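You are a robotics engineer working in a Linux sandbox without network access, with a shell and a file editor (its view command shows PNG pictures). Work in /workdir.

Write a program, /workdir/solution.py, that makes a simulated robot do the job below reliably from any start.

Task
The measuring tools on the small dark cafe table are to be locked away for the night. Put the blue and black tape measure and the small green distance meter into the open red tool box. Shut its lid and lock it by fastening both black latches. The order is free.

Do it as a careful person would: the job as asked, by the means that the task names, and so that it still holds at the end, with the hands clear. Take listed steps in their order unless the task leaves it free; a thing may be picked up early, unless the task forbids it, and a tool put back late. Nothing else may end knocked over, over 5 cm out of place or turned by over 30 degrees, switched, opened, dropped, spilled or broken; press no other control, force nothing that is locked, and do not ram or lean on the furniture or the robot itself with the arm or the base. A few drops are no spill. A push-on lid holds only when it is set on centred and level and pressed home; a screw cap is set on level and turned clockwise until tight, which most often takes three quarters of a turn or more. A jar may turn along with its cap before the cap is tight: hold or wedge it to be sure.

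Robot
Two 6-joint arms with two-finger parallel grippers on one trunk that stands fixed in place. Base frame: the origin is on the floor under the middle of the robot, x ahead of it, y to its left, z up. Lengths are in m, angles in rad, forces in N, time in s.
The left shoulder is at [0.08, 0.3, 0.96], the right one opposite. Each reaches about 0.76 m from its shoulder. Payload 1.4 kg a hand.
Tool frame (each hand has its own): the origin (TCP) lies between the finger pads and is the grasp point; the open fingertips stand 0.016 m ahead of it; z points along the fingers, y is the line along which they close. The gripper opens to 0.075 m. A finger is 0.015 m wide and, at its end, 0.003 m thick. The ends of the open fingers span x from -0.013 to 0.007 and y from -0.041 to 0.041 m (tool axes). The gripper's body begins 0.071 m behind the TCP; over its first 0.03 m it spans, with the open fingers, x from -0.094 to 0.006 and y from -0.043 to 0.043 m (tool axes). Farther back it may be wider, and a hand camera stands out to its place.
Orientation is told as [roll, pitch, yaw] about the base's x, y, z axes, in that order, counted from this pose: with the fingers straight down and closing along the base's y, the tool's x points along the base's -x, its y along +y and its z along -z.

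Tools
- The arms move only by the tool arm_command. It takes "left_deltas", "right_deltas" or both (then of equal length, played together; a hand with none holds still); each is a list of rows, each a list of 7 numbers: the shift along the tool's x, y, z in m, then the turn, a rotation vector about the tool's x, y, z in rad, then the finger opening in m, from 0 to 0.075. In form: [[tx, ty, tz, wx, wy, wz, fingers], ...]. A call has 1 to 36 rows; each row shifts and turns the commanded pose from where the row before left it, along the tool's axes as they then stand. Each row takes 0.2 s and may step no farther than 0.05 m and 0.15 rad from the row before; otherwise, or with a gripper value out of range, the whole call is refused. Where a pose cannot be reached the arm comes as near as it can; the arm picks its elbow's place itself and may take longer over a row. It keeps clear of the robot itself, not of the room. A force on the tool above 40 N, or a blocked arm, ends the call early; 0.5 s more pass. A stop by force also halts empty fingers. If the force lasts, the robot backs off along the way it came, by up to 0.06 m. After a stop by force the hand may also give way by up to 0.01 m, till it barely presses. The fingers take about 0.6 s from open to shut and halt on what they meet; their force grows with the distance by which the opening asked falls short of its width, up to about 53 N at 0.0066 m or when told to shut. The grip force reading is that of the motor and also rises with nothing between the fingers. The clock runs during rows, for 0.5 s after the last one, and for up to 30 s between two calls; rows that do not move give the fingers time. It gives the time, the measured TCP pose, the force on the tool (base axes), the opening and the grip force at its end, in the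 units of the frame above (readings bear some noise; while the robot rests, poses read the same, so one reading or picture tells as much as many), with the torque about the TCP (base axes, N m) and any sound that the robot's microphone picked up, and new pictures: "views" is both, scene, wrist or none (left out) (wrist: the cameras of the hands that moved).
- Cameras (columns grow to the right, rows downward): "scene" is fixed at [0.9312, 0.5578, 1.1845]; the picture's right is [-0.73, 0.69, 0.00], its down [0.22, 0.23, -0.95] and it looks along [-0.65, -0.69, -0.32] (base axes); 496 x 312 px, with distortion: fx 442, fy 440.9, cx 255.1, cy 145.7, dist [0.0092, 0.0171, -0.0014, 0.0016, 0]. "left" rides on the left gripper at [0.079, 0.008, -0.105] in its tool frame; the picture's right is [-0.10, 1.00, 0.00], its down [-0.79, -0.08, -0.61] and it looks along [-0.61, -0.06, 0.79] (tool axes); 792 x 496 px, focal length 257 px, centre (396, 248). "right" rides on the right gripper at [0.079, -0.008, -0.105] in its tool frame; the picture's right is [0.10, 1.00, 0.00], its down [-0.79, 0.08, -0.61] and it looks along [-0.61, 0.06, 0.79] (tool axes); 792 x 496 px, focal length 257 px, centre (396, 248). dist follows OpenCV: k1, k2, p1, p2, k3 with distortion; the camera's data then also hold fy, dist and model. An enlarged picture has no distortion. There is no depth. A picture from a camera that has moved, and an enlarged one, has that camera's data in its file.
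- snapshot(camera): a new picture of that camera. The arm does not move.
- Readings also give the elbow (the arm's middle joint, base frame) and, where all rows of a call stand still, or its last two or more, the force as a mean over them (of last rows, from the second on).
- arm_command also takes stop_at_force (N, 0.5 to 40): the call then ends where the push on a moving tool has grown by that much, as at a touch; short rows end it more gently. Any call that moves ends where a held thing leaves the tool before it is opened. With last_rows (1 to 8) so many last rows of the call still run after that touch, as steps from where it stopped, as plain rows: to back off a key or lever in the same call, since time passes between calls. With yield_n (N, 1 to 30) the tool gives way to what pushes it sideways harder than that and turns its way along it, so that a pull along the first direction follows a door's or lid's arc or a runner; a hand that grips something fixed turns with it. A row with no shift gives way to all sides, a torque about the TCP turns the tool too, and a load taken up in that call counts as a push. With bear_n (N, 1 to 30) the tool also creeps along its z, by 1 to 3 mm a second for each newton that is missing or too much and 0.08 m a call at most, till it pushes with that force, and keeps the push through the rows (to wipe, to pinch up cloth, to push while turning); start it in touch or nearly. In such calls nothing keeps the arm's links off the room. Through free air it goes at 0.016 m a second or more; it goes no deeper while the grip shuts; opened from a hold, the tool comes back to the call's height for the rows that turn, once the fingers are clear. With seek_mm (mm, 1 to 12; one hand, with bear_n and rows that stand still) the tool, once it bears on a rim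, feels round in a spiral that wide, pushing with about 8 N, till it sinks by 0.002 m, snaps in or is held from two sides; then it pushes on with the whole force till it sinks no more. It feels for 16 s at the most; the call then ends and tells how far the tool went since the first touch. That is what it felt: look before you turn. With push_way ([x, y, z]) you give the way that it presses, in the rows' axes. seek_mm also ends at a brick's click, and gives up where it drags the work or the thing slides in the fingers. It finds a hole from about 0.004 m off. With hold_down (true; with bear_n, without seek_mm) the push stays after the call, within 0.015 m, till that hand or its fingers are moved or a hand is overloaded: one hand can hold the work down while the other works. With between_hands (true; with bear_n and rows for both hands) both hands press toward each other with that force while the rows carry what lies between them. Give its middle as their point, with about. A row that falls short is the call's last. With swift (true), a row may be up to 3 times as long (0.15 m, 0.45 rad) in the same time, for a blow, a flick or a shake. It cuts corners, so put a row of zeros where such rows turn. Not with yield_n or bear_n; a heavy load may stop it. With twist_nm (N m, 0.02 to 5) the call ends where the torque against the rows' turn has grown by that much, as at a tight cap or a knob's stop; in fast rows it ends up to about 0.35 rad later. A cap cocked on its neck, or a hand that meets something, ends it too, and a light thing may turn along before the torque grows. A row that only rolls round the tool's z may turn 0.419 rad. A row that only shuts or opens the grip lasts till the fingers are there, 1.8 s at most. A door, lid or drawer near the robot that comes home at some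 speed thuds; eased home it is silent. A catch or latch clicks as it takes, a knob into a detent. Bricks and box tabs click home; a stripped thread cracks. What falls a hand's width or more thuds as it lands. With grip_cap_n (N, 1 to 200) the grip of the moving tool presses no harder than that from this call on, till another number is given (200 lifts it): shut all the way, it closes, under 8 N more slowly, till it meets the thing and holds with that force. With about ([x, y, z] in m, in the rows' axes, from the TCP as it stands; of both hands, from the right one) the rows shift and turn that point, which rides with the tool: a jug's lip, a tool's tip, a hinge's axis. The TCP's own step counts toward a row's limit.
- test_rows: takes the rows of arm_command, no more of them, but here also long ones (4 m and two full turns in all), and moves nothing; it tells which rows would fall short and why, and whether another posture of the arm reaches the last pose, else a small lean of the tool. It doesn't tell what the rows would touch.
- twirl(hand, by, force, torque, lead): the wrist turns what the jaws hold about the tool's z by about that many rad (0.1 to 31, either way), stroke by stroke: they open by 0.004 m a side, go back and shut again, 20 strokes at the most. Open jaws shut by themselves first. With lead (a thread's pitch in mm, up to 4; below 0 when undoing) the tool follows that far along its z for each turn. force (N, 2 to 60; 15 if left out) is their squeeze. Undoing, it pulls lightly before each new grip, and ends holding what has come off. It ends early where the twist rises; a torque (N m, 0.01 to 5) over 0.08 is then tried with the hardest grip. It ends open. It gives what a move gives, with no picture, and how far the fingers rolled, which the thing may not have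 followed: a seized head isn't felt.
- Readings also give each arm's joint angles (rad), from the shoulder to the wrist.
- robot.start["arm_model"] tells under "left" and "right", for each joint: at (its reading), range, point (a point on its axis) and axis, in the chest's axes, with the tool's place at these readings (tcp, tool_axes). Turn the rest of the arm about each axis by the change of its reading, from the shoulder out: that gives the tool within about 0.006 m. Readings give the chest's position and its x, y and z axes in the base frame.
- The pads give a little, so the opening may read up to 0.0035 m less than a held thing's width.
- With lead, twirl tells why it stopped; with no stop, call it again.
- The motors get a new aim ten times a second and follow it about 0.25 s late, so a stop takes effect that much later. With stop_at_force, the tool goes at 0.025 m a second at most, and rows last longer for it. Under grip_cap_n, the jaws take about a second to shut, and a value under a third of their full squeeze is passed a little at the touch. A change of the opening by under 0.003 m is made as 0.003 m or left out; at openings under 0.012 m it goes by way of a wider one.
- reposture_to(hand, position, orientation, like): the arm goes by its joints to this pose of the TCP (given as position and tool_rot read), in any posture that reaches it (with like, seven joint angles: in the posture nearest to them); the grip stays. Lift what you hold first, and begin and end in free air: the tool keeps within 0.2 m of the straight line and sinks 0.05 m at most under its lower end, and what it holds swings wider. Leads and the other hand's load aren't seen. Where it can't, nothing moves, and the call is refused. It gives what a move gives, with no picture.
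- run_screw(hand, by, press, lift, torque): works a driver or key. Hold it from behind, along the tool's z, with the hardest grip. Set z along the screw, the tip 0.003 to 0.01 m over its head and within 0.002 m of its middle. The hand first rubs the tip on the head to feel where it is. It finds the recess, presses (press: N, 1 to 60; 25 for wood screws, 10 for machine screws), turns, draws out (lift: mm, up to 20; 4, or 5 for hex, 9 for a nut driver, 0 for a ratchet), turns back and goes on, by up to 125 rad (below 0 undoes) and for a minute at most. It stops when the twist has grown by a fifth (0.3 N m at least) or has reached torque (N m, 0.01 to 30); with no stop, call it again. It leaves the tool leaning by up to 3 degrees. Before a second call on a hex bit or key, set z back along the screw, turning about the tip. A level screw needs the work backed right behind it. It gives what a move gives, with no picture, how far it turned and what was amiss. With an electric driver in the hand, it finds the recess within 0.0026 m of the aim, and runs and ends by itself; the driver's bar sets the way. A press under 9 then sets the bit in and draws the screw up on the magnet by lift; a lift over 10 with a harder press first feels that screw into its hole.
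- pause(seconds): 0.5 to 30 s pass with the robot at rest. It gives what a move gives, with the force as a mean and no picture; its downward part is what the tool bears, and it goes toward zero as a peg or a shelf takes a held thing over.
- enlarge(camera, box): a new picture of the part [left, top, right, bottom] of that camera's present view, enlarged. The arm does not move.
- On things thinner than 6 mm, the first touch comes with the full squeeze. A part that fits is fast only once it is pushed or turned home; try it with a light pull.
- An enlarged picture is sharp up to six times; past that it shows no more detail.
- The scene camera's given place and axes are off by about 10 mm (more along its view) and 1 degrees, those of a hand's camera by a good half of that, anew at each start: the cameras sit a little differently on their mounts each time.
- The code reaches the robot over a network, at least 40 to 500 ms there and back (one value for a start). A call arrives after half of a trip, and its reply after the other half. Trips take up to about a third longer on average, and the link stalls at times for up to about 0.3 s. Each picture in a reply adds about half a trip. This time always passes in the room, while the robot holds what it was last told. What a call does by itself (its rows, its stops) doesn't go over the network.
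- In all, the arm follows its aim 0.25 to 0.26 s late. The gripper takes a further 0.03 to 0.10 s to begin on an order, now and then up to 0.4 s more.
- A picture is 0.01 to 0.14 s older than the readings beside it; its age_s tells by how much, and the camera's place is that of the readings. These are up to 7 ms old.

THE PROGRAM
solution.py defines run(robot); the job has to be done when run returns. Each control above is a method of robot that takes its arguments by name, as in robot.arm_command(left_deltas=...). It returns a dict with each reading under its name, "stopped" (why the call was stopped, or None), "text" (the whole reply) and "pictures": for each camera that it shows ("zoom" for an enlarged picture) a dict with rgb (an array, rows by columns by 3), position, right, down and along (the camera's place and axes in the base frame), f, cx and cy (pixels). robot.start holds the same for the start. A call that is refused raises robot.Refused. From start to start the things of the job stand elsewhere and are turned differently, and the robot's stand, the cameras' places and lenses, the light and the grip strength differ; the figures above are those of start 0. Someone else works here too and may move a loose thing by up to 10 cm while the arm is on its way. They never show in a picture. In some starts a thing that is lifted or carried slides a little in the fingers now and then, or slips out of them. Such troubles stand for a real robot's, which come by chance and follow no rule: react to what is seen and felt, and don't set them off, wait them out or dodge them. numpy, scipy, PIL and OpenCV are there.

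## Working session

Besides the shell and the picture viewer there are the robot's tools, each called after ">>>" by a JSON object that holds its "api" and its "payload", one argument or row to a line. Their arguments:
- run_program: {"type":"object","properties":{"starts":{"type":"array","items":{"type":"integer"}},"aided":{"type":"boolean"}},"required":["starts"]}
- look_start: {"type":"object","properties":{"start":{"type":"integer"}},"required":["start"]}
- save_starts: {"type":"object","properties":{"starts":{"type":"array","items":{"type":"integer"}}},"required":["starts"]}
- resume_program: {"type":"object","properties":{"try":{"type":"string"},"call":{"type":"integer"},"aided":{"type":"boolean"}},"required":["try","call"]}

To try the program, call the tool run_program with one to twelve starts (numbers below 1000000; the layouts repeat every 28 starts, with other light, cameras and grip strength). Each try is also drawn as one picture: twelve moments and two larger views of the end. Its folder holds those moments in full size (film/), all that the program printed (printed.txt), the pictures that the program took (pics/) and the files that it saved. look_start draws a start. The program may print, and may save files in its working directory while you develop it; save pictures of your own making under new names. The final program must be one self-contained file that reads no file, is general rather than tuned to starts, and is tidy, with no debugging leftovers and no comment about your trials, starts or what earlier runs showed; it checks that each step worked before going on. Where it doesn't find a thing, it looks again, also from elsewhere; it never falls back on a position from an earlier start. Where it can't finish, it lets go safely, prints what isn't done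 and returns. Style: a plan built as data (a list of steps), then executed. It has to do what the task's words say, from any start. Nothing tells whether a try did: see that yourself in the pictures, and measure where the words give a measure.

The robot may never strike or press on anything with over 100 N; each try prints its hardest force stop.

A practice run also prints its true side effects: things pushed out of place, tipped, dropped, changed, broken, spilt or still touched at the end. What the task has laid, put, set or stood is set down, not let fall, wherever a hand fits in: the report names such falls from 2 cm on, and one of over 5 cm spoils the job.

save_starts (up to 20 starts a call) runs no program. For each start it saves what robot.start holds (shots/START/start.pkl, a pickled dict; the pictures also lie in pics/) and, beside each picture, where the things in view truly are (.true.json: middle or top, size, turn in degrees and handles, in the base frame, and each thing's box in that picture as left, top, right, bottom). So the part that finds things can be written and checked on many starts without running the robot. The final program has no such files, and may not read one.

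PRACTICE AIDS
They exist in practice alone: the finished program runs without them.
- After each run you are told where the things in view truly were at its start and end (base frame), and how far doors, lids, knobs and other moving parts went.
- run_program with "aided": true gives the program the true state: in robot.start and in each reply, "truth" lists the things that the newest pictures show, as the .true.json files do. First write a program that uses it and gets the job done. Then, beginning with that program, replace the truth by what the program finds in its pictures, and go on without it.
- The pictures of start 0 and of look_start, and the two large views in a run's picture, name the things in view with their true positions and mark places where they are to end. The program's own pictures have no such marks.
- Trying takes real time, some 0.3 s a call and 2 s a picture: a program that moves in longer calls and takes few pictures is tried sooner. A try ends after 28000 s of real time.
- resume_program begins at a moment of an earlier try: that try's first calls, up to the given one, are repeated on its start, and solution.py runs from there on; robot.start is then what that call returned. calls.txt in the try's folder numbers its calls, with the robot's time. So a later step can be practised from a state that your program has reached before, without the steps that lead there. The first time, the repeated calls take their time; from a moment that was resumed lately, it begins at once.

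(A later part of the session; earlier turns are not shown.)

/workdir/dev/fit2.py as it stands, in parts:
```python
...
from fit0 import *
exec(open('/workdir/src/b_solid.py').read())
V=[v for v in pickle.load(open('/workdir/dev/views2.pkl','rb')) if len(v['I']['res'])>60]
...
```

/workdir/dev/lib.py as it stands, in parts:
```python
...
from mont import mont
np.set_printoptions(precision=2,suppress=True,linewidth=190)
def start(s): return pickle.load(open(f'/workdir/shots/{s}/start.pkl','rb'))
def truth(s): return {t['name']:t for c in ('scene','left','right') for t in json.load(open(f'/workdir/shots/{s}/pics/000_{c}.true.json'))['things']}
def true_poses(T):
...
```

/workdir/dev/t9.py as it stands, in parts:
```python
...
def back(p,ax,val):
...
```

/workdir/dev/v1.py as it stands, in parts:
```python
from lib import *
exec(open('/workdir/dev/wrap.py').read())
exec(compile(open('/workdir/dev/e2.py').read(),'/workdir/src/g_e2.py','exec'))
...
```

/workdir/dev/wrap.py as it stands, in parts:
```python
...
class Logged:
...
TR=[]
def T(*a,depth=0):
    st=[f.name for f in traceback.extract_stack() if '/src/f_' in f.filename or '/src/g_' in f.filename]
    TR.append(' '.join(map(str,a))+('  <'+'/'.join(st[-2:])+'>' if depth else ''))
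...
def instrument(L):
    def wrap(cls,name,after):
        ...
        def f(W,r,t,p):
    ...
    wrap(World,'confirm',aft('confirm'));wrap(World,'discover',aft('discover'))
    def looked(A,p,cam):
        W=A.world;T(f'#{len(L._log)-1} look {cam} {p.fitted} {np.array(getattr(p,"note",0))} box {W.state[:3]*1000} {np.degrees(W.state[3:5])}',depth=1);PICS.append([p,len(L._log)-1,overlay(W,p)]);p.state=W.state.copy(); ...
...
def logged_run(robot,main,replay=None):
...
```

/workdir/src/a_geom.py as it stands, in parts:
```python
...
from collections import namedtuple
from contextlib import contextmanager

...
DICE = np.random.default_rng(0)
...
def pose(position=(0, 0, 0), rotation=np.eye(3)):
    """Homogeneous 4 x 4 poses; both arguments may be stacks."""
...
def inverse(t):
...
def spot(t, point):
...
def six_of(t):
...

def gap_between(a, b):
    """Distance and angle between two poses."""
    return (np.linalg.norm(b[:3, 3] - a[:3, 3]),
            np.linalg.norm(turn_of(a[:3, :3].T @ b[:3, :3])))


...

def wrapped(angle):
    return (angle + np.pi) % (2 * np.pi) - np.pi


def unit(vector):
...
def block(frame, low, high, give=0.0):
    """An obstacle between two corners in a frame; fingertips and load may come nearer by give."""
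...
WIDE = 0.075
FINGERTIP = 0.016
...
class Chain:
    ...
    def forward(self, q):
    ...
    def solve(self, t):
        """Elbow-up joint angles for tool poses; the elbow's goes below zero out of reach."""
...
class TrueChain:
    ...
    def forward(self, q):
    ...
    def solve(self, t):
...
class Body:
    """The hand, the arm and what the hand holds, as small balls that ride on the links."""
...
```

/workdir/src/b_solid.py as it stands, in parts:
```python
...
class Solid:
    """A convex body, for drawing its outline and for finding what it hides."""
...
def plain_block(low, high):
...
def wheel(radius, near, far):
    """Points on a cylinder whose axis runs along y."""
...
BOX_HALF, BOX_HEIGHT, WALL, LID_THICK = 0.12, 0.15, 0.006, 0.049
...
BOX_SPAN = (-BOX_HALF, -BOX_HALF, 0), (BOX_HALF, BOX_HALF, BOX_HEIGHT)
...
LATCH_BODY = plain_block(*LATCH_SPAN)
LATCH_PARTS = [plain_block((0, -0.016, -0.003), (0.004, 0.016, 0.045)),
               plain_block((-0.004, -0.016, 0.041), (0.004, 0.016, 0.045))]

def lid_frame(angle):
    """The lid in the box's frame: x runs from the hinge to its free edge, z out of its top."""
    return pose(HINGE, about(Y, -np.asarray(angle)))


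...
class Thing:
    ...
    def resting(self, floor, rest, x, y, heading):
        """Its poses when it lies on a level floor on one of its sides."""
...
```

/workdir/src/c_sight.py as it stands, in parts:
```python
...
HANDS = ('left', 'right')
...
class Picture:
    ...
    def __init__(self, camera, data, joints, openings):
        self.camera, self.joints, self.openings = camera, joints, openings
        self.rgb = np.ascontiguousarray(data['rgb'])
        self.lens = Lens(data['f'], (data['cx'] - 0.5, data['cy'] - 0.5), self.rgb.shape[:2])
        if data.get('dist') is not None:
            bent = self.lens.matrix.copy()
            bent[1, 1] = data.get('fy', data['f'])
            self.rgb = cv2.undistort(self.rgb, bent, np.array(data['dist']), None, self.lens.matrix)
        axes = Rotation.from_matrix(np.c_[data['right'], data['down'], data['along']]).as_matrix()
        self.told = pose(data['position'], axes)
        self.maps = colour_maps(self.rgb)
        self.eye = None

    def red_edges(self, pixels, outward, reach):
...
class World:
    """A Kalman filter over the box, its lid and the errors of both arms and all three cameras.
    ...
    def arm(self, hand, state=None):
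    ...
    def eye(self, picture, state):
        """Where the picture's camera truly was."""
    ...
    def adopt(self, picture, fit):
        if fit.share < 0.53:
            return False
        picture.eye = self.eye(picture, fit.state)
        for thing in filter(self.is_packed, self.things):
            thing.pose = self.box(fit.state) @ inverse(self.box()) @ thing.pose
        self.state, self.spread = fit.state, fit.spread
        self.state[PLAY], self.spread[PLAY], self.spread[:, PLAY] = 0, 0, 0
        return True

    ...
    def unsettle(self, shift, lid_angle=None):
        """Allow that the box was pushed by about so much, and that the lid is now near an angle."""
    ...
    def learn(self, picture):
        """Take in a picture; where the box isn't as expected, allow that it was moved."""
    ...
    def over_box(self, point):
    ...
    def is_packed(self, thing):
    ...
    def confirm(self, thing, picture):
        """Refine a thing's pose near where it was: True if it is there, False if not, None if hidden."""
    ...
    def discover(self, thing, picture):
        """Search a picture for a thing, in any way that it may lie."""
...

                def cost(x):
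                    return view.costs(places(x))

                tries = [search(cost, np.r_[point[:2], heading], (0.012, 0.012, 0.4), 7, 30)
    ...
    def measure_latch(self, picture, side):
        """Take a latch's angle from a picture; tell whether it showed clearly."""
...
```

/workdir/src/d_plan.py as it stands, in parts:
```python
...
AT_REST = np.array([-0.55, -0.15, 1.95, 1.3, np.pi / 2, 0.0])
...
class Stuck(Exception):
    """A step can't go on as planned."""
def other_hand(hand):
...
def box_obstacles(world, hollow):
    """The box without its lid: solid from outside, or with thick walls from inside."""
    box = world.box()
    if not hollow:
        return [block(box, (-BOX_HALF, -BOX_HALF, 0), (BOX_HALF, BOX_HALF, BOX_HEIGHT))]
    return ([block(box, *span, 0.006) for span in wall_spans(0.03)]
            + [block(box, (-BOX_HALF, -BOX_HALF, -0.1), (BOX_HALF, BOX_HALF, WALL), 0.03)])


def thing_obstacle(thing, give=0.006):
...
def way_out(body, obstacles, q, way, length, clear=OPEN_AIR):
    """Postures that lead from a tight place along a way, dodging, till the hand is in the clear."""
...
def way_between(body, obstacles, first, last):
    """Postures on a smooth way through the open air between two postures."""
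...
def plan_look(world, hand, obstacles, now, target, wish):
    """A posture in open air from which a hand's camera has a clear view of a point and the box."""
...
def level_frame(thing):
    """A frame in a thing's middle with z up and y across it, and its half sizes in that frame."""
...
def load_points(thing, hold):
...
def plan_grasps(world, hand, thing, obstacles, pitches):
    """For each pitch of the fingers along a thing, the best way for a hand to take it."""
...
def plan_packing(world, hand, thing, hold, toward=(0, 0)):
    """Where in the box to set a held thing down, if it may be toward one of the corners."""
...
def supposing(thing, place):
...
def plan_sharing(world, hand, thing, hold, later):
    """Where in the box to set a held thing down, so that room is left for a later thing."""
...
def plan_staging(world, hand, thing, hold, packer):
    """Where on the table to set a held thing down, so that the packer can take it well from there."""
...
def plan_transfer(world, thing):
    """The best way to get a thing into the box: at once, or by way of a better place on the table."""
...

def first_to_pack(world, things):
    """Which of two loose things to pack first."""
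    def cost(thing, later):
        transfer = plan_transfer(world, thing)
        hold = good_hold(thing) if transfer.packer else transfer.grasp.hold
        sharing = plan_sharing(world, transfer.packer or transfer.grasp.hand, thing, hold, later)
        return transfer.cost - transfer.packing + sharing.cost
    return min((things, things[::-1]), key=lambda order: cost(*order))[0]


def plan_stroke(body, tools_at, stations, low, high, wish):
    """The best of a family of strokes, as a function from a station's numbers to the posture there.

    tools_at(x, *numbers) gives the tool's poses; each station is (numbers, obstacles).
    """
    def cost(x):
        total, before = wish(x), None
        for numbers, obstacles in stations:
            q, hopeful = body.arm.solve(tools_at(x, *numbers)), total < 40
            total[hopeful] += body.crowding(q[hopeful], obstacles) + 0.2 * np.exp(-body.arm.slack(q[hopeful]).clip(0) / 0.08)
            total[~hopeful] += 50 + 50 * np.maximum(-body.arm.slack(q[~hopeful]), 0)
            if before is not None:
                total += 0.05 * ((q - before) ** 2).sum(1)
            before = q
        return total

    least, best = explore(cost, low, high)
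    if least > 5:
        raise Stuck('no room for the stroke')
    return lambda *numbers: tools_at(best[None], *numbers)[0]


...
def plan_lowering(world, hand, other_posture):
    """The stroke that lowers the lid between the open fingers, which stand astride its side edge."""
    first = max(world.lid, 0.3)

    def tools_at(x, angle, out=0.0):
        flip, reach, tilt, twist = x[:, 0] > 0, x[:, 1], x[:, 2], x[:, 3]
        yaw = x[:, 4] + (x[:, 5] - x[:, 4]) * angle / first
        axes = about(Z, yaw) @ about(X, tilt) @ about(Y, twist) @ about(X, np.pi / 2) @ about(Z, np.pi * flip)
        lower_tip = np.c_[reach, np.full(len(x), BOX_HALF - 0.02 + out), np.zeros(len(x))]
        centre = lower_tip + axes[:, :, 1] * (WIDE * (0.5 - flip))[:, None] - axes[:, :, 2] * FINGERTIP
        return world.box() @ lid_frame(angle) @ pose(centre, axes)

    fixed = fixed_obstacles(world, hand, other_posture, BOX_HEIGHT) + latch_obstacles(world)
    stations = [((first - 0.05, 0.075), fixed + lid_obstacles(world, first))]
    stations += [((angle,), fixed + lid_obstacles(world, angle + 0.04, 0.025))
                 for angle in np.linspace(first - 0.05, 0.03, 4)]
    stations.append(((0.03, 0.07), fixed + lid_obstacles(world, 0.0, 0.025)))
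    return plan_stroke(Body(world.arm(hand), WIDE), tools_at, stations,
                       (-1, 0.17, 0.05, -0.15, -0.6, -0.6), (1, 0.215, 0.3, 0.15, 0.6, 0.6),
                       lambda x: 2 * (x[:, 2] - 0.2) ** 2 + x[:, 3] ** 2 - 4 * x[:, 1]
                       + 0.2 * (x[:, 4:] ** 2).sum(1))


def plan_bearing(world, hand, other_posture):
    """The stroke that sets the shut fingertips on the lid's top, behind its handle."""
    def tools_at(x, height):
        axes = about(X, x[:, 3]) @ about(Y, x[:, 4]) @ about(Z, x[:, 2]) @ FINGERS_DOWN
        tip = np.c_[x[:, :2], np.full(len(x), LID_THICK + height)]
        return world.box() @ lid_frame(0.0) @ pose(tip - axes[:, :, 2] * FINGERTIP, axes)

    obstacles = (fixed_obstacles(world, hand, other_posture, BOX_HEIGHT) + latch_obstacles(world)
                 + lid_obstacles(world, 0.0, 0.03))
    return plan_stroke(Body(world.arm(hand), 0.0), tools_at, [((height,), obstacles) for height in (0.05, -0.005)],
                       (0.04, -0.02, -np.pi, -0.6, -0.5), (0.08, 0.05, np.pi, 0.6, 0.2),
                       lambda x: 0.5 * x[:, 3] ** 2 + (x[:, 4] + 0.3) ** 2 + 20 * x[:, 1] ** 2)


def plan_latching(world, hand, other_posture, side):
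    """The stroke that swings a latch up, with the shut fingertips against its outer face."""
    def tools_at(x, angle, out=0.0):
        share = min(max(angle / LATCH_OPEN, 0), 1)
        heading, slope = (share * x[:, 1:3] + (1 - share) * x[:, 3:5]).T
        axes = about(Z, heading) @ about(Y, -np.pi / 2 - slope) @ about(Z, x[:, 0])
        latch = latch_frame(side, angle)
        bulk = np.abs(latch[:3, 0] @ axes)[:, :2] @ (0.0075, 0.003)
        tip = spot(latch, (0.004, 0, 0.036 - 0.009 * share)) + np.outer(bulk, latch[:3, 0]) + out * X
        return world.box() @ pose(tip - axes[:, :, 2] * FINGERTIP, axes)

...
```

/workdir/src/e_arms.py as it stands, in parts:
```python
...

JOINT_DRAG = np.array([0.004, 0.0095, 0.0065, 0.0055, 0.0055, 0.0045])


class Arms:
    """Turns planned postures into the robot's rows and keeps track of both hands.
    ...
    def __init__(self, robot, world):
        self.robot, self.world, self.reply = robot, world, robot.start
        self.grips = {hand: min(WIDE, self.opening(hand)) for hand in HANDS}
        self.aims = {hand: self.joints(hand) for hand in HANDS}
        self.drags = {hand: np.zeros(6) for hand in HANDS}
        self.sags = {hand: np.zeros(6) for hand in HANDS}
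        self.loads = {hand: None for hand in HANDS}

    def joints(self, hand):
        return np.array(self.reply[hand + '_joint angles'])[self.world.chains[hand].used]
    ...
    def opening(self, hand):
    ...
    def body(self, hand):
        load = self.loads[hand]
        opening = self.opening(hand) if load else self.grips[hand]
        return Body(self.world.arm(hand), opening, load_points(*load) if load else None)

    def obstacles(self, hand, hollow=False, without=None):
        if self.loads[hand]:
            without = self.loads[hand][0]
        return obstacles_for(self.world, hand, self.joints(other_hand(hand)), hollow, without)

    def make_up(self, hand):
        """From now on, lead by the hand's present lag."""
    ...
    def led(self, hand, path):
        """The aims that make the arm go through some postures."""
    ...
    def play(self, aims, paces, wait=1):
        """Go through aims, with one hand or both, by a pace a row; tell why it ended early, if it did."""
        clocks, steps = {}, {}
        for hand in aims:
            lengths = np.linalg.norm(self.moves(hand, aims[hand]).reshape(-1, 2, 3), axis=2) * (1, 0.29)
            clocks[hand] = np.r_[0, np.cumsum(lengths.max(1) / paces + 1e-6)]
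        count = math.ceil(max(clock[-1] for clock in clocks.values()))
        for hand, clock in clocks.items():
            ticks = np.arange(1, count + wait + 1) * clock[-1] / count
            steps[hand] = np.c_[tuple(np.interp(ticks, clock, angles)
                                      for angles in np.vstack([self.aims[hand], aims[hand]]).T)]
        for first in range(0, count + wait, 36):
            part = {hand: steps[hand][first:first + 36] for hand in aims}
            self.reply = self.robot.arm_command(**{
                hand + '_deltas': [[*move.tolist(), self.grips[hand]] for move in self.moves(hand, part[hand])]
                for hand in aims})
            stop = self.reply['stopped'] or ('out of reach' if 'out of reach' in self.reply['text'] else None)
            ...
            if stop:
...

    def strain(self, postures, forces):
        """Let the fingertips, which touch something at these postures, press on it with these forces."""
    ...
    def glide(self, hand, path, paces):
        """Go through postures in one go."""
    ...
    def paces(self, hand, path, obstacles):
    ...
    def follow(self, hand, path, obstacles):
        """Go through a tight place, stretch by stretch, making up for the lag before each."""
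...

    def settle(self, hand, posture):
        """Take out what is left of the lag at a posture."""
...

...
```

```bash
cd /workdir; python3 - <<'E'
import re
s=open('src/b_solid.py').read()
a=s.index('LATCH_PARTS');b=s.index('\n\n\ndef lid_frame')
s=s[:a]+'''LATCH_PARTS = [plain_block((0.002, -0.017, -0.003), (0.0045, 0.017, 0.043)), Solid(wheel(0.0025, -0.017, 0.017))]'''+s[b:]
open('src/b_solid.py','w').write(s)

s=open('src/a_geom.py').read()
a=s.index('def gap_between');b=s.index('def wrapped')
s=s[:a]+'''def near(a, b, distance, angle):
    """Whether two poses are within a distance and an angle of each other."""
    shift, swing = np.linalg.norm(six_of(inverse(a) @ b).reshape(2, 3), axis=1)
    return shift < distance and swing < angle


'''+s[b:]
open('src/a_geom.py','w').write(s)

s=open('src/d_plan.py').read()
s=s.replace('''def plan_stroke(body, tools_at, stations, low, high, wish):''','''def plan_stroke(world, hand, opening, tools_at, stations, low, high, wish):''')
s=s.replace('''    """
    def cost(x):
        total, before = wish(x), None''','''    """
    body = Body(world.arm(hand), opening)

    def cost(x):
        total, before = wish(x), None''')
s=s.replace("return lambda *numbers: tools_at(best[None], *numbers)[0]","return lambda *numbers: world.arm(hand).solve(tools_at(best[None], *numbers)[0])")
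s=s.replace("plan_stroke(Body(world.arm(hand), WIDE),","plan_stroke(world, hand, WIDE,").replace("plan_stroke(Body(world.arm(hand), 0.0),","plan_stroke(world, hand, 0.0,")
s=s.replace("0.036 - 0.009 * share","0.032 - 0.005 * share")
s=s.replace("[block(box, (-BOX_HALF, -BOX_HALF, 0), (BOX_HALF, BOX_HALF, BOX_HEIGHT))]","[block(box, *BOX_SPAN)]")
open('src/d_plan.py','w').write(s)

s=open('src/e_arms.py').read()
s=s.replace('''0.0055, 0.0045])
''','''0.0055, 0.0045])
Load = namedtuple('Load', 'thing hold width packer')
''')
s=s.replace("load_points(*load) if load","load_points(load.thing, load.hold) if load").replace("self.loads[hand][0]","self.loads[hand].thing")
s=s.replace('''        self.loads = {hand: None for hand in HANDS}
''','''        self.loads = {hand: None for hand in HANDS}
        self.clicks = 0
''')
s=s.replace('''            for hand in aims:
                self.aims[hand] = self.joints(hand) + self.sags[hand] + self.drags[hand] if stop else part[hand][-1]
            if stop:
                return stop
        return None
''','''            self.clicks += 'click' in self.reply['text']
            for hand in aims:
                if 'the measured one' in self.reply['text']:
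                    self.sags[hand], self.drags[hand] = np.zeros((2, 6))
                self.aims[hand] = self.joints(hand) + self.sags[hand] + self.drags[hand] if stop else part[hand][-1]
            stop = self.lost_load() or stop
            if stop:
                return stop
        return None

    def lost_load(self):
        """Take note of a thing that has left the fingers, and tell of it."""
        for hand, load in self.loads.items():
            if load and self.opening(hand) < load.width - 0.012:
                self.loads[hand] = load.thing.pose = None
                return f'the {load.thing.name} slipped out'
        return None
''')
a=s.index('    def settle(self')
s=s[:a]+'''    def is_at(self, hand, posture, distance, angle):
        return near(self.tool(hand), self.world.arm(hand).forward(posture), distance, angle)

    def settle(self, hand, posture):
        """Take out what is left of the lag at a posture."""
        if not self.is_at(hand, posture, 0.002, 0.015):
            self.make_up(hand)
            self.glide(hand, [posture], 0.01)

    def travel(self, hand, posture):
        """Go to a posture through the open air."""
        stop = None
        for _ in range(3):
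            if self.is_at(hand, posture, *((0.015, 0.1) if stop else (0.003, 0.02))):
                return
            obstacles = self.obstacles(hand)
            path = way_between(self.body(hand), obstacles, self.joints(hand), posture)
            if not self.loads[hand] and np.abs(self.aims[hand] - self.joints(hand)).max() > 0.045:
                self.aims[hand] = self.joints(hand)
            self.make_up(hand)
            self.sags[hand] *= self.loads[hand] is not None
            stop = self.play({hand: self.led(hand, path)}, self.paces(hand, path, obstacles))
            if stop != 'out of reach':
                break
        if stop:
            raise Stuck(f'the {hand} arm stopped: {stop}')

    def set_grip(self, hand, opening):
        if abs(opening - self.grips[hand]) > 0.002:
            self.grips[hand] = float(opening)
            self.play({hand: [self.aims[hand]]}, 0.01, 0)

    def rise(self, hand, length=0.0):
        """Leave a tight place: upward or, where the fingers lie level, backward."""
        tool = self.tool(hand)
        depth = self.world.box()[2, 3] + BOX_HEIGHT + 0.04 - tool[2, 3]
        hollow = self.world.over_box(tool[:3, 3]) and depth > -0.02 and self.world.lid > 0.8
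        way = Z if hollow or self.loads[hand] or tool[2, 2] < -0.6 else -tool[:3, 2]
        obstacles = self.obstacles(hand, hollow)
        path = way_out(self.body(hand), obstacles, self.joints(hand), way, max(length, hollow * depth))
        if len(path) > 1:
            self.follow(hand, path[1:], obstacles)

    def is_resting(self, hand):
        return np.abs(AT_REST - self.joints(hand)).max() < 0.1

    def rest(self, hand):
        if not self.is_resting(hand):
            self.rise(hand)
            self.travel(hand, AT_REST)

    def snap(self, camera):
        return self.world.pictures({**self.reply, 'pictures': self.robot.snapshot(camera=camera)['pictures']})[0]

    def look(self, camera):
        """A new picture, with the box's outline in it taken in."""
        picture = self.snap(camera)
        with ExitStack() as stack:
            for hand, load in self.loads.items():
                if load:
                    stack.enter_context(supposing(load.thing, self.tool(hand) @ load.hold))
            self.world.learn(picture)
        return picture
'''
open('src/e_arms.py','w').write(s)
s=open('src/a_geom.py').read().replace('from contextlib import contextmanager','from contextlib import ExitStack, contextmanager, suppress')
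open('src/a_geom.py','w').write(s)
s=open('src/c_sight.py').read()
s=s.replace('''        self.eye = None
''','''        self.eye, self.fitted = None, False
''')
s=s.replace('''        if fit.share < 0.53:
            return False
        picture.eye = self.eye(picture, fit.state)
''','''        picture.fitted = fit.share > 0.53
        picture.eye = self.eye(picture, fit.state if picture.fitted else self.state)
        if not picture.fitted:
            return False
''')
open('src/c_sight.py','w').write(s)
E
cat > src/f_job.py <<'E'


# ---------------------------------------------------------------- the skills

LID_HAND, LATCH_HAND = 'right', 'left'
LID_SHUT, LATCH_SHUT, LATCH_CATCH = 0.04, 0.047, 0.11
LATCH_FORCES = (4, 7, 10, 13, 16, 19)


class Job:
    """The skills of which the plan is made; each ends with a look at what it has done."""

    def __init__(self, robot):
        self.robot, self.world = robot, World(robot.start)
        self.arms = Arms(robot, self.world)
        self.box_found = self.lid_seen_shut = False
        self.surveyed, self.seen_packed, self.bearing = set(), set(), None

    # ---- finding things

    def find_box(self):
        """Look for the box with each camera and, failing that, once more with the arms drawn back."""
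        world, arms = self.world, self.arms
        pictures = [arms.snap(camera) for camera in ('scene',) + HANDS]
        self.box_found = any(map(world.find_box, pictures))
        if not self.box_found:
            for hand in HANDS:
                arms.glide(hand, [AT_REST], 0.03)
            return
        for picture in pictures:
            if picture.fitted or world.learn(picture):
                self.notice(picture)

    def holder(self, thing):
        return next((hand for hand, load in self.arms.loads.items() if load and load.thing is thing), None)

    def notice(self, picture):
        """Bring what is known of the things on the table up to date with a picture."""
        for thing in self.world.things[::-1]:
            if not self.world.is_packed(thing) and not self.holder(thing):
                if thing.pose is None or self.world.confirm(thing, picture) is False:
                    self.world.discover(thing, picture)

    def locate(self, thing, picture):
        """Check a thing's place in a picture: True if seen, None if hidden, False if it is gone."""
        seen = None if thing.pose is None else self.world.confirm(thing, picture)
        if not seen and self.world.discover(thing, picture):
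            seen = True
        if seen is False:
            thing.pose = None
            self.seen_packed.discard(thing)
        if seen and self.world.is_packed(thing):
            self.seen_packed.add(thing)
        return seen

    def look_from(self, hand, target, wish):
        """Take a hand's camera to where it sees a point well, and look."""
        arms = self.arms
        arms.rise(hand)
        arms.set_grip(hand, WIDE)
        arms.travel(hand, plan_look(self.world, hand, arms.obstacles(hand), arms.joints(hand), target, wish))
        return arms.look(hand)

    def survey(self, hand):
        """Look at the box with the wrist rolled in three ways, to learn how the arm truly stands."""
        if hand in self.surveyed:
            return
        if other_hand(hand) in self.surveyed:
            self.arms.rest(other_hand(hand))
        fitted = 0
        for roll in (0.0, 1.2, -1.2, 0.6, -0.6):
            target = spot(self.world.box(), (0.2, 0, 0.03))
            picture = self.look_from(hand, target, lambda q, eyes: 2 * (q[:, 5] - roll) ** 2
                                     + 30 * (np.linalg.norm(eyes - target, axis=1) - 0.32) ** 2)
            fitted += picture.fitted
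            if picture.fitted:
                self.notice(picture)
            if fitted == 3:
                break
        if fitted < 2:
            raise Stuck(f'the {hand} camera does not make out the box')
        self.surveyed.add(hand)

    def inspect(self, hand, thing):
        """Look closely at a thing, aslant at its side."""
        target, side = thing.pose[:3, 3], (thing.pose @ level_frame(thing)[0])[:3, 1]

        def wish(q, eyes):
            aslant = np.abs(unit(eyes - target) @ side)
            return 40 * (np.linalg.norm(eyes - target, axis=1) - 0.24) ** 2 + 12 * (aslant - 0.55) ** 2

        return self.look_from(hand, target, wish)

    def find(self, thing, first_hand=HANDS[0]):
        """Look for a thing all over the table and in the box."""
        world, arms = self.world, self.arms
        if self.locate(thing, arms.look(first_hand)) or self.locate(thing, arms.look('scene')):
            return
        places = [(0.24, 0, 0.02), (0, 0, 0.03), (0.2, -0.12, 0.02), (0.2, 0.1, 0.02), (0.02, 0, 0.03)]
        for hand in (first_hand, other_hand(first_hand)):
            arms.rest(other_hand(hand))
            self.survey(hand)
            for place in places:
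                target = spot(world.box(), place)
                above = target + DICE.normal(0, 0.06, 3) + 0.3 * Z
                if self.locate(thing, self.look_from(hand, target, lambda q, eyes: 20 * ((eyes - above) ** 2).sum(1))):
                    return
        thing.pose = None
        raise Stuck(f'the {thing.name} is not to be seen')

    # ---- packing

    def expect(self, thing, place):
        if thing.pose is None or not near(place, thing.pose, 0.02, 0.3):
            raise Stuck(f'the {thing.name} is no longer where it was')

    def hover(self, hand, thing, pitch):
        """Bring the open hand over a thing; give the grasp, the postures down to it and the obstacles."""
        world, arms, first = self.world, self.arms, thing.pose
        for _ in range(3):
            planned = [t.pose for t in world.things]
            grasp = plan_grasps(world, hand, thing, arms.obstacles(hand, without=thing), [pitch])[0]
            arms.set_grip(hand, grasp.opening)
            obstacles = arms.obstacles(hand, without=thing) + [thing_obstacle(thing, 0.012)]
            descent = way_out(arms.body(hand), obstacles, grasp.posture, Z, 0.06, 0.03)[::-1]
            tools = inverse(thing.pose) @ world.arm(hand).forward(descent)
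            arms.travel(hand, descent[0])
            picture = arms.look(hand)
            self.locate(thing, picture)
            self.expect(thing, first)
            self.notice(picture)
            if all(place is None or near(place, t.pose, 0.006, 0.12) for place, t in zip(planned, world.things)):
                break
        self.expect(thing, first)
        return grasp, world.arm(hand).solve(thing.pose @ tools), obstacles

    def take(self, thing):
        """Pick a thing up."""
        world, arms, planned = self.world, self.arms, thing.pose
        transfer = plan_transfer(world, thing)
        hand = transfer.grasp.hand
        if transfer.grasp.cost > 1.6:
            raise Stuck(f'no hand fits round the {thing.name}')
        arms.rest(other_hand(hand))
        self.survey(hand)
        self.expect(thing, planned)
        if not thing.coloured:
            self.locate(thing, self.inspect(hand, thing))
            self.expect(thing, planned)
        arms.rise(hand)
        grasp, descent, obstacles = self.hover(hand, thing, transfer.grasp.pitch)
        arms.follow(hand, descent, obstacles)
        arms.settle(hand, descent[-1])
        arms.set_grip(hand, 0.0)
        width = 2 * level_frame(thing)[1][1]
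        with supposing(thing, thing.pose):
            world.confirm(thing, arms.look(hand))
        if not width - 0.008 < arms.opening(hand) < width + 0.004:
            arms.set_grip(hand, grasp.opening)
            arms.rise(hand, 0.06)
            thing.pose = None
            raise Stuck(f'the fingers missed the {thing.name}')
        arms.loads[hand] = Load(thing, grasp.hold, width, transfer.packer)

    def set_down(self, hand, setting, in_box):
        """Carry the held thing to a place, let the ground take its weight, and let go."""
        world, arms = self.world, self.arms
        thing, hold, width, _ = arms.loads[hand]
        box, obstacles = world.box(), arms.obstacles(hand, hollow=in_box)
        descent = way_out(arms.body(hand), obstacles, setting.posture, Z, 0.17 if in_box else 0.04, 0.03)[::-1]
        tools = inverse(box) @ world.arm(hand).forward(descent)
        arms.rise(hand, 0.04)
        arms.travel(hand, descent[0])
        arms.look(hand)
        if not near(box, world.box(), 0.02, 0.1):
            raise Stuck('the box is no longer where it was')
        descent = world.arm(hand).solve(world.box() @ tools)
        arms.follow(hand, descent, obstacles)
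        arms.sags[hand] = np.zeros(6)
        arms.glide(hand, descent[-1:], 0.005)
        level, place = level_frame(thing)[0], arms.tool(hand) @ hold
        heading = math.atan2(*(place @ level)[1::-1, 0])
        thing.pose = thing.resting(world.box()[2, 3] + WALL * in_box, level[:3, :3].T, *place[:2, 3], heading)
        arms.loads[hand] = None
        arms.set_grip(hand, min(WIDE, width + 0.014))
        arms.rise(hand, 0.05)

    def put(self, hand):
        """Set the held thing down in the box or, to be taken anew, on the table."""
        world = self.world
        thing, hold, _, packer = self.arms.loads[hand]
        later = [t for t in world.things if t is not thing and t.pose is not None and not world.is_packed(t)]
        if packer:
            setting = plan_staging(world, hand, thing, hold, packer)
        elif later:
            setting = plan_sharing(world, hand, thing, hold, later[0])
        else:
            setting = plan_packing(world, hand, thing, hold)
        self.set_down(hand, setting, not packer)
        self.locate(thing, self.arms.look(hand))

    def busy_hand(self):
        """The hand that is nearer to the box."""
        return min(HANDS, key=lambda hand: np.linalg.norm((self.arms.tool(hand) - self.world.box())[:3, 3]))

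    def pack(self, thing):
        """Go on with packing a thing, from wherever it now is."""
        if not self.holder(thing):
            if thing.pose is None or self.world.is_packed(thing):
                self.find(thing, self.busy_hand())
            if self.world.is_packed(thing):
                return
            self.take(thing)
        self.put(self.holder(thing))

    # ---- locking

    def shut_lid(self):
        """Lower the lid between the open fingers and slip them out from under it."""
        world, arms, hand = self.world, self.arms, LID_HAND
        arms.rest(other_hand(hand))
        self.survey(hand)
        arms.rise(hand)
        arms.set_grip(hand, WIDE)
        if world.lid > 0.3:
            stroke, box, lid = plan_lowering(world, hand, arms.joints(other_hand(hand))), world.box(), world.lid
            arms.travel(hand, stroke(lid - 0.05, 0.075))
            arms.look(hand)
            if not near(box, world.box(), 0.02, 0.1) or abs(world.lid - lid) > 0.1:
                raise Stuck('the lid is no longer where it was')
            first = world.lid - 0.05
            for outs in ((0.04,), np.linspace(0.04, 0, 5)):
                arms.make_up(hand)
                arms.glide(hand, [stroke(first, out) for out in outs], 0.011)
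            arms.glide(hand, [stroke(angle) for angle in np.linspace(first, 0.07, 40)], 0.012)
            world.unsettle(0.003, 0.07)
            arms.make_up(hand)
            arms.glide(hand, [stroke(0.03, out) for out in np.linspace(0, 0.07, 18)], 0.005)
            world.unsettle(0.003, 0.0)
            pictures = [arms.look(hand)]
        else:
            target = spot(world.box(), (BOX_HALF, BOX_HALF, BOX_HEIGHT))
            pictures = [self.look_from(hand, target, lambda q, eyes: 0.0)]
        pictures.append(arms.look('scene'))
        self.lid_seen_shut = any(picture.fitted for picture in pictures) and world.lid < LID_SHUT

    def steadying(self, push):
        """The force on the lid that keeps the box in its place against a push on a latch."""
        return self.world.box()[:3, :3] @ (1 + 0.55 * push, 0, -6 - 0.4 * push)

    def hold_box(self):
        """Bear down on the lid with the shut fingertips."""
        world, arms, hand = self.world, self.arms, LID_HAND
        self.survey(LATCH_HAND)
        arms.rise(hand)
        arms.set_grip(hand, 0.0)
        stroke = plan_bearing(world, hand, arms.joints(other_hand(hand)))
        arms.travel(hand, stroke(0.05))
        arms.make_up(hand)
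        arms.glide(hand, [stroke(0.002)], 0.01)
        self.bearing = stroke(-0.002)
        arms.strain({hand: self.bearing}, {hand: self.steadying(0)})
        world.unsettle(0.003)

    def is_holding(self):
        return (self.bearing is not None and self.arms.is_at(LID_HAND, self.bearing, 0.02, 0.2)
                and self.arms.reply[LID_HAND + '_force'][2] > 2)

    def release_box(self):
        if self.bearing is not None:
            bearing, self.bearing = self.bearing, None
            self.arms.strain({LID_HAND: bearing}, {LID_HAND: np.zeros(3)})
            self.arms.rise(LID_HAND, 0.04)

    def fasten(self, side):
        """Swing a latch up with the fingertips, then press it ever harder till it is home."""
        world, arms, hand = self.world, self.arms, LATCH_HAND
        if not self.is_holding():
            self.release_box()
            self.hold_box()
        arms.rise(hand)
        arms.set_grip(hand, 0.0)
        stroke, box = plan_latching(world, hand, arms.joints(LID_HAND), side), world.box()
        arms.travel(hand, stroke(1.8, 0.06))
        arms.look(hand)
        if not near(box, world.box(), 0.02, 0.1):
            raise Stuck('the box is no longer where it was')
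        arms.make_up(hand)
        clear = (LATCH_CATCH, 0.03)
        arms.glide(hand, [stroke(1.8, out) for out in (0.04, 0.02, 0)]
                   + [stroke(angle) for angle in np.linspace(1.8, LATCH_CATCH, 14)] + [stroke(*clear)], 0.008)
        world.latches[side] = LATCH_CATCH
        world.measure_latch(arms.look(hand), side)
        for push in LATCH_FORCES:
            if not LATCH_SHUT < world.latches[side] < 0.55:
                break
            clicks = arms.clicks
            arms.settle(hand, stroke(*clear))
            arms.make_up(hand)
            arms.glide(hand, [stroke(LATCH_CATCH, out) for out in (0.02, 0.01, 0)], 0.005)
            touching = {hand: arms.joints(hand), LID_HAND: self.bearing}
            for force in (push, 0):
                arms.strain(touching, {hand: -force * world.box()[:3, 0], LID_HAND: self.steadying(force)})
            arms.glide(hand, [stroke(*clear)], 0.01)
            world.unsettle(0.002)
            if not world.measure_latch(arms.look(hand), side) and arms.clicks > clicks:
                world.latches[side] = 0.0
        arms.glide(hand, [stroke(LATCH_CATCH, 0.06)], 0.012)

    def clear_hands(self):
        self.release_box()
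        for hand in HANDS:
            self.arms.rest(hand)

    # ---- mishaps

    def recover(self):
        """Get the empty hands out of tight places."""
        for hand in HANDS:
            if self.box_found and not self.arms.loads[hand] and (hand != LID_HAND or self.bearing is None):
                with suppress(Stuck, self.robot.Refused):
                    self.arms.rise(hand)

    def let_go(self):
        """Set down what is held, and draw both hands back."""
        for hand in HANDS:
            load = self.arms.loads[hand]
            if load:
                with suppress(Stuck, self.robot.Refused):
                    self.set_down(hand, plan_staging(self.world, hand, load.thing, load.hold, hand), False)
        if self.box_found:
            with suppress(Stuck, self.robot.Refused):
                self.clear_hands()
E
cat > src/g_run.py <<'E'


# ---------------------------------------------------------------- the plan

Step = namedtuple('Step', 'what action is_done tries')


def looking_steps(job):
    steps = [Step('find the tool box', job.find_box, lambda: job.box_found, 3),
             Step('look the table over', partial(job.survey, LATCH_HAND), lambda: LATCH_HAND in job.surveyed, 3)]
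    return steps + [Step(f'find the {thing.name}', partial(job.find, thing), partial(is_found, thing), 3)
                    for thing in job.world.things]


def working_steps(job, things):
    steps = [Step(f'put the {thing.name} into the box', partial(job.pack, thing), partial(job.is_stowed, thing), 10)
             for thing in things]
    steps += [Step('shut the lid', job.shut_lid, lambda: job.lid_seen_shut, 4)]
    steps += [Step(f'fasten the {name} latch', partial(job.fasten, side), partial(job.is_fastened, side), 4)
              for name, side in (('first', -1), ('second', 1))]
    return steps + [Step('draw the hands back', job.clear_hands, job.hands_are_clear, 3)]


def carry_out(job, steps):
    """Do the steps in turn, each till its check holds; give those that are left undone."""
    for k, step in enumerate(steps):
        for _ in range(step.tries):
            if step.is_done():
                break
            try:
                step.action()
            except (Stuck, job.robot.Refused) as trouble:
                print(f'{step.what}: {trouble}')
                job.recover()
        if not step.is_done():
            return steps[k:]
    return []


def run(robot):
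    job = Job(robot)
    undone = carry_out(job, looking_steps(job))
    if undone:
        undone += working_steps(job, job.world.things)
    else:
        undone = carry_out(job, working_steps(job, packing_order(job.world)))
    if undone:
        job.let_go()
        print('Not done: ' + '; '.join(step.what for step in undone))
    else:
        print('Both tools are in the box, its lid is shut and both latches are fastened.')
E
python3 - <<'E'
s=open('/workdir/src/f_job.py').read()
s=s.replace('''    # ---- mishaps
''','''    # ---- checks

    def is_found(self, thing):
        return thing.pose is not None

    def is_stowed(self, thing):
        return thing in self.seen_packed

    def is_fastened(self, side):
        return self.world.latches[side] <= LATCH_SHUT

    def hands_are_clear(self):
        return all(map(self.arms.is_resting, HANDS))

    # ---- mishaps
''')
open('/workdir/src/f_job.py','w').write(s)
s=open('/workdir/src/g_run.py').read().replace('partial(is_found','partial(job.is_found');open('/workdir/src/g_run.py','w').write(s)
s=open('/workdir/src/a_geom.py').read().replace('suppress\n','suppress\nfrom functools import partial\n');open('/workdir/src/a_geom.py','w').write(s)
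s=open('/workdir/src/d_plan.py').read()
s=s.replace('''def first_to_pack(world, things):
    """Which of two loose things to pack first."""
''','''def packing_order(world):
    """The two things, in the order in which they are best packed."""
''').replace('''    return min((things, things[::-1]), key=lambda order: cost(*order))[0]''','''
    if any(map(world.is_packed, world.things)):
        return world.things
    return min((world.things, world.things[::-1]), key=lambda order: cost(*order))''')
open('/workdir/src/d_plan.py','w').write(s)
s=open('/workdir/dev/wrap.py').read()
s=s.replace("    def looked(A,p,cam):","""    def latch(W,r,p,side):
        t=L._truth.get('red tool box %s latch'%('first','second')[side>0],{});T(f'   latch {side} {r} {np.array(p.note)} true',t.get('now'))
    wrap(World,'measure_latch',latch)
    def strained(A,r,postures,forces):
        W=A.world;T('   strain',*[f"{h[0]} tip{(spot(inverse(W.box())@A.tool(h),(0,0,FINGERTIP))*1000).round()} ask{(f@W.box()[:3,:3]).round()} F{(np.array(A.reply.get(h+'_mean force',A.reply[h+'_force']))@W.box()[:3,:3]).round()}" for h,f in forces.items()])
    wrap(Arms,'strain',strained)
    def glided(A,r,h,path,paces):
        W=A.world;e=six_of(inverse(W.arm(h).forward(path[-1]))@A.tool(h));TR[-1]+=f" e{((A.tool(h)-W.arm(h).forward(path[-1]))[:3,3]*1000).round().astype(int)} {np.degrees(np.linalg.norm(e[3:])):.0f}"
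    wrap(Arms,'glide',glided)
    import builtins
    globals()['print']=lambda *a:(builtins.print(*a),T('PRINT',*a))
    def looked(A,p,cam):""")
s=s.replace("if '/src/f_' in f.filename or '/src/g_' in f.filename]","if '/src/f_' in f.filename or '/src/g_e' in f.filename]")
open('/workdir/dev/wrap.py','w').write(s)
E
cat > solution.py <<'E'
exec(open('/workdir/dev/lib.py').read());exec(open('/workdir/dev/wrap.py').read())
main=run
def run(robot): logged_run(robot,main)
E
cd dev; python3 -c "
from lib import *
print('ok')"; python3 -m pyflakes --version
```

```text
ok
python3.13: No module named pyflakes
```

>>> {"api": "run_program", "payload": {
  "starts": [4,9],
  "aided": true
}}

```text
start 4: the program ran to its end; ended at 247 s after 101 calls; force stops 0; side effects: none; picture: runs/013_start4/film.png
truly, at the start (base frame, m): tape measure middle [0.312, 0.024, 0.768], turned -160.0 degrees; laser distance meter middle [0.39, 0.214, 0.749], turned -103.0 degrees; red tool box lid middle [0.615, -0.162, 1.009], turned to 78.0 degrees (shut 0.0, open 100.0); red tool box first latch middle [0.477, 0.077, 0.863], turned to 80.0 degrees (shut 0.0, open 80.0); red tool box second latch middle [0.375, -0.024, 0.863], turned to 80.0 degrees (shut 0.0, open 80.0); measure key middle [0.375, 0.218, 0.768], slid to -0.0 (shut 0.0, open 0.004); work glove middle [0.614, 0.3, 0.764]; red tool box middle [0.53, -0.078, 0.81], turned -135.0 degrees; work glove middle [0.692, 0.379, 0.764]; open screw box middle [0.715, 0.164, 0.809], turned 135.0 degrees; chipboard offcut middle [0.732, 0.279, 0.743], turned 137.0 degrees; open screw box middle [0.82, 0.242, 0.804], turned -130.0 degrees; black flask middle [0.507, -0.709, 1.015], turned 135.0 degrees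; crumpled cloth middle [0.723, -0.595, 0.902], turned 165.0 degrees
truly, at the end (base frame, m): tape measure middle [0.553, -0.017, 0.774], turned -138.0 degrees; red tool box lid middle [0.53, -0.077, 0.911], turned to -0.0 degrees (shut 0.0, open 100.0); red tool box first latch middle [0.49, 0.064, 0.885], turned to 0.0 degrees (shut 0.0, open 80.0); red tool box second latch middle [0.389, -0.038, 0.885], turned to 0.1 degrees (shut 0.0, open 80.0); black flask middle [0.507, -0.709, 1.015], turned 135.0 degrees
truly, parts that move: red tool box lid turns from 0 (shut) to 100 (open) degrees: 78 at the start, -0 to 78 on the way, -0 at the end; red tool box first latch turns from 0 (shut) to 80 (open) degrees: 80 at the start, 0 to 80 on the way, 0 at the end; red tool box second latch turns from 0 (shut) to 80 (open) degrees: 80 at the start, 0.1 to 80 on the way, 0.1 at the end; measure key slides from 0 (shut) to 4 (open) mm: -0 at the start, -0 to -0 on the way, -0 at the end
Both tools are in the box, its lid is shut and both latches are fastened.

start 9: the program ran to its end; ended at 216 s after 92 calls; force stops 0; side effects: none; picture: runs/013_start9/film.png
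truly, at the start (base frame, m): tape measure middle [0.319, 0.08, 0.768], turned 8.0 degrees; laser distance meter middle [0.381, 0.207, 0.749], turned 52.0 degrees; red tool box lid middle [0.65, -0.127, 1.009], turned to 78.0 degrees (shut 0.0, open 100.0); red tool box first latch middle [0.512, 0.113, 0.863], turned to 80.0 degrees (shut 0.0, open 80.0); red tool box second latch middle [0.411, 0.011, 0.863], turned to 80.0 degrees (shut 0.0, open 80.0); measure key middle [0.393, 0.198, 0.768], slid to -0.0 (shut 0.0, open 0.004); work glove middle [0.65, 0.335, 0.764]; red tool box middle [0.566, -0.042, 0.81], turned -135.0 degrees; work glove middle [0.728, 0.415, 0.764]; open screw box middle [0.751, 0.199, 0.809], turned 135.0 degrees; chipboard offcut middle [0.767, 0.315, 0.743], turned 137.0 degrees; black flask middle [0.542, -0.674, 1.015], turned 135.0 degrees; masking tape roll middle [0.841, -0.361, 0.888], turned 135.0 degrees; masking tape roll middle [0.841, -0.361, 0.924], turned 135.0 degrees; crumpled cloth middle [0.759, -0.559, 0.902], turned 165.0 degrees
truly, at the end (base frame, m): tape measure middle [0.55, 0.039, 0.774], turned -82.0 degrees; red tool box lid middle [0.565, -0.042, 0.911], turned to -0.0 degrees (shut 0.0, open 100.0); red tool box first latch middle [0.526, 0.099, 0.885], turned to 0.0 degrees (shut 0.0, open 80.0); red tool box second latch middle [0.424, -0.002, 0.885], turned to 0.1 degrees (shut 0.0, open 80.0); black flask middle [0.542, -0.674, 1.015], turned 135.0 degrees
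truly, parts that move: red tool box lid turns from 0 (shut) to 100 (open) degrees: 78 at the start, -0 to 78 on the way, -0 at the end; red tool box first latch turns from 0 (shut) to 80 (open) degrees: 80 at the start, 0 to 80 on the way, 0 at the end; red tool box second latch turns from 0 (shut) to 80 (open) degrees: 80 at the start, 0.1 to 80 on the way, 0.1 at the end; measure key slides from 0 (shut) to 4 (open) mm: -0 at the start, -0 to -0 on the way, -0 at the end
Both tools are in the box, its lid is shut and both latches are fastened.
```

```bash
cd /workdir; cat > dev/tr.sh <<'E'
# compact trace
sed -e 's/ p\[[^]]*\]//' -e 's/ F\[[^]]*\] o/ o/' -e 's/ box \[.*//' -e 's/  */ /g' -e 's/stopped in row [0-9]*/STOP/g' $1/trace.txt | cut -c1-${2:-130}
E
sh dev/tr.sh runs/013_start4 | sed -n '22,200p'
```

```text
#11 t28 r n9 o0.075 <pack/take>
#12 t34 l n21 o0.075 <inspect/look_from>
#13 look left True [121. 0.9 2.17]
 confirm t left True [ 0.91 1349.97] at [227. 82. 34.] up2 err [-0. 1. 1.] -0
#14 t36 l n1 o0.061 <take/hover>
#15 t44 l n36 o0.061 <take/hover>
#16 t46 l n1 o0.061 <take/hover>
#17 look left False 0
 confirm t left True [ 0.72 387.45] at [225. 84. 34.] up2 err [-1. -3. 1.] -1
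 confirm d left True [ 0.84 2807.94] at [ 304. -107. 17.] up2 err [ 1. -2. 3.] 2
 confirm t left True [ 0.72 380.27] at [225. 84. 34.] up2 err [-1. -3. 1.] -1
#18 t48 l n4 o0.061 <pack/take> e[-1 -1 0] 0
#19 t50 l n4 o0.061 <pack/take> e[1 0 2] 0
#20 t51 l n1 o0.0322 <pack/take>
#21 look left False 0
 confirm t left True [ 0.81 234.78] at [225. 85. 34.] up2 err [-1. -2. 0.] 0
 plan_sharing 0.87 [ 0.76 1.33 0.63 0.98 1.96 -1.7 ]
#22 t57 l n5 o0.032 <put/set_down> e[-6 4 -8] 2
#23 t58 l n4 o0.032 <put/set_down> e[ 1 -1 -2] 0
#24 t62 l n12 o0.032 <put/set_down>
#25 look left True [60. 1. 5.57]
#26 t65 l n4 o0.032 <put/set_down> e[-4 1 -4] 1
#27 t66 l n4 o0.032 <put/set_down> e[ 2 -2 6] 1
#28 t68 l n6 o0.032 <put/set_down> e[-1 -1 -1] 1
#29 t70 l n5 o0.032 <put/set_down> e[-2 -1 -3] 1
#30 t72 l n1 o0.049 <put/set_down>
#31 t74 l n7 o0.049 <put/set_down> e[ 0 2 -1] 0
#32 t76 l n5 o0.049 <put/set_down> e[ 0 0 -6] 1
#33 t78 l n4 o0.049 <put/set_down> e[-2 3 2] 0
#34 look left True [58. 1. 1.54]
 confirm t left True [ 0.93 1135.51] at [ 29. -58. 39.] up2 err [-2. 0. 0.] -2
 plan_transfer 0.62 distance meter left 0.04 pitch 0.15 None
#35 t84 l n1 o0.075 <take/hover>
#36 t90 l n26 o0.075 <take/hover>
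#37 look left True [29. 1. 1.7]
 confirm d left True [ 0.9 4008.91] at [ 309. -107. 17.] up2 err [-3. 2. 3.] 1
 confirm d left True [ 0.89 3978.23] at [ 309. -107. 17.] up2 err [-3. 2. 3.] 1
#38 t93 l n5 o0.075 <pack/take> e[-2 1 -2] 0
#39 t95 l n5 o0.075 <pack/take> e[-1 -2 -1] 1
#40 t96 l n2 o0.075 <pack/take> e[0 1 1] 0
#41 t98 l n1 o0.0494 <pack/take>
#42 look left False 0
 confirm d left True [ 0.88 3434.86] at [ 310. -107. 17.] up2 err [-4. 2. 3.] -0
 plan_packing 0.60 [ 0.79 1.35 0.6 0.76 1.73 -1.6 ]
#43 t101 l n3 o0.0494 <put/set_down> e[-1 1 -3] 0
#44 t107 l n25 o0.0494 <put/set_down>
#45 look left False 0
#46 t110 l n4 o0.0494 <put/set_down> e[ 0 2 -3] 1
#47 t111 l n5 o0.0494 <put/set_down> e[ 0 -2 2] 1
#48 t114 l n9 o0.0494 <put/set_down> e[ 0 -2 5] 1
#49 t116 l n5 o0.0494 <put/set_down> e[ 2 -2 5] 1
#50 t118 l n1 o0.0635 <put/set_down>
#51 t121 l n10 o0.0635 <put/set_down> e[ -2 2 -10] 1
#52 t123 l n6 o0.0635 <put/set_down> e[-1 3 1] 1
#53 t124 l n3 o0.0635 <put/set_down> e[-2 -1 -7] 1
#54 look left True [27. 0.85 0.18]
 confirm d left True [ 0.94 5861.64] at [-34. -2. 20.] up2 err [-2. -2. 0.] 0
#55 t126 l n2 o0.0635 <shut_lid> e[ 3 -1 9] 1
#56 t133 l n28 o0.0635 <shut_lid>
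#57 t136 r n12 o0.075 <survey/look_from>
#58 look right True [126. 0.91 5.67]
#59 t140 r n10 o0.075 <survey/look_from>
#60 look right True [115. 0.94 3.08]
#61 t146 r n20 o0.075 <survey/look_from>
#62 look right False [27. 0.67 0.26]
#63 t151 r n16 o0.075 <survey/look_from>
#64 look right True [163. 0.96 5.3 ]
#65 t158 r n25 o0.075 <shut_lid>
#66 look right True [41. 0.85 0.23]
#67 t161 r n5 o0.075 <shut_lid> e[-1 0 0] 0
#68 t163 r n5 o0.075 <shut_lid> e[ 0 0 -2] 1
#69 t170 r n34 o0.075 <shut_lid> e[ 2 1 -6] 1
#70 t175 r n20 o0.075 heard: thud <shut_lid> e[3 1 3] 1
#71 look right True [64. 0.72 0.31]
#72 look scene True [153. 0.84 2.43]
#73 t178 r n4 o0.075 <fasten/hold_box> e[ 1 -2 2] 0
#74 t180 r n5 o0.075 <fasten/hold_box> e[0 1 0] 1
#75 t182 r n1 o0.0 <fasten/hold_box>
#76 t190 r n34 o0.0 <fasten/hold_box>
#77 t192 r n6 o0.0 <fasten/hold_box> e[ 1 -1 2] 0
#78 t195 r n7 o0.0 <fasten/hold_box>
 strain r tip[-80. 34. 201.] ask[ 1. -0. -6.] F[-5. -2. 11.]
#79 t196 l n1 o0.0 <fasten>
#80 t201 l n16 o0.0 <fasten>
#81 look left True [66. 0.92 2.18]
#82 t207 l n22 o0.0 <fasten> e[0 0 0] 0
#83 look left True [54. 0.96 2.88]
 latch -1 True [ 0.97 1172.3 16.9 -0.58 -0.19 -1.41] true 14.7
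#84 t210 l n8 o0.0 <fasten> e[1 1 3] 1
#85 t212 l n5 o0.0 <fasten>
 strain l tip[133. -74. 163.] ask[-4. -0. 0.] F[ 6. 1. -0.] r tip[-81. 33. 200.] ask[ 3. 0. -8.] F[-3. 3. 11.]
#86 t214 l n5 o0.0 <fasten>
 strain l tip[135. -74. 162.] ask[0. 0. 0.] F[1. 0. 1.] r tip[-82. 33. 201.] ask[ 1. 0. -6.] F[-1. 2. 9.]
#87 t216 l n5 o0.0 heard: click <fasten> e[1 0 0] 0
#88 look left True [54. 0.96 0.67]
 latch -1 True [ 0.97 1297.51 -2.22 0.74 0.28 -1.72] true 0.1
#89 t218 l n4 o0.0 <fasten> e[2 0 1] 0
#90 t221 l n7 o0.0 <fasten>
#91 look left True [155. 0.97 2.88]
#92 t227 l n22 o0.0 heard: click <fasten> e[ 2 -2 2] 0
#93 look left True [132. 0.88 2.04]
 latch 1 True [ 0.98 1379.44 2.6 -0.24 1.34 -1.37] true 0.1
#94 t230 l n4 o0.0 <fasten> e[ 3 -1 0] 0
#95 t232 r n7 o0.0 <clear_hands/release_box>
 strain r tip[-81. 34. 203.] ask[0. 0. 0.] F[1. 2. 1.]
#96 t234 r n5 o0.0 <clear_hands/release_box> e[-1 0 -7] 2
#97 t236 l n4 o0.0 <clear_hands> e[-1 0 1] 1
#98 t237 l n3 o0.0 <clear_hands> e[0 1 1] 0
#99 t242 l n17 o0.0 <clear_hands>
#100 t243 r n2 o0.0 <clear_hands> e[ 0 1 -2] 0
#101 t247 r n16 o0.0 <clear_hands>
PRINT Both tools are in the box, its lid is shut and both latches are fastened.
cpu 29
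```

View /workdir/runs/013_start4/film.png

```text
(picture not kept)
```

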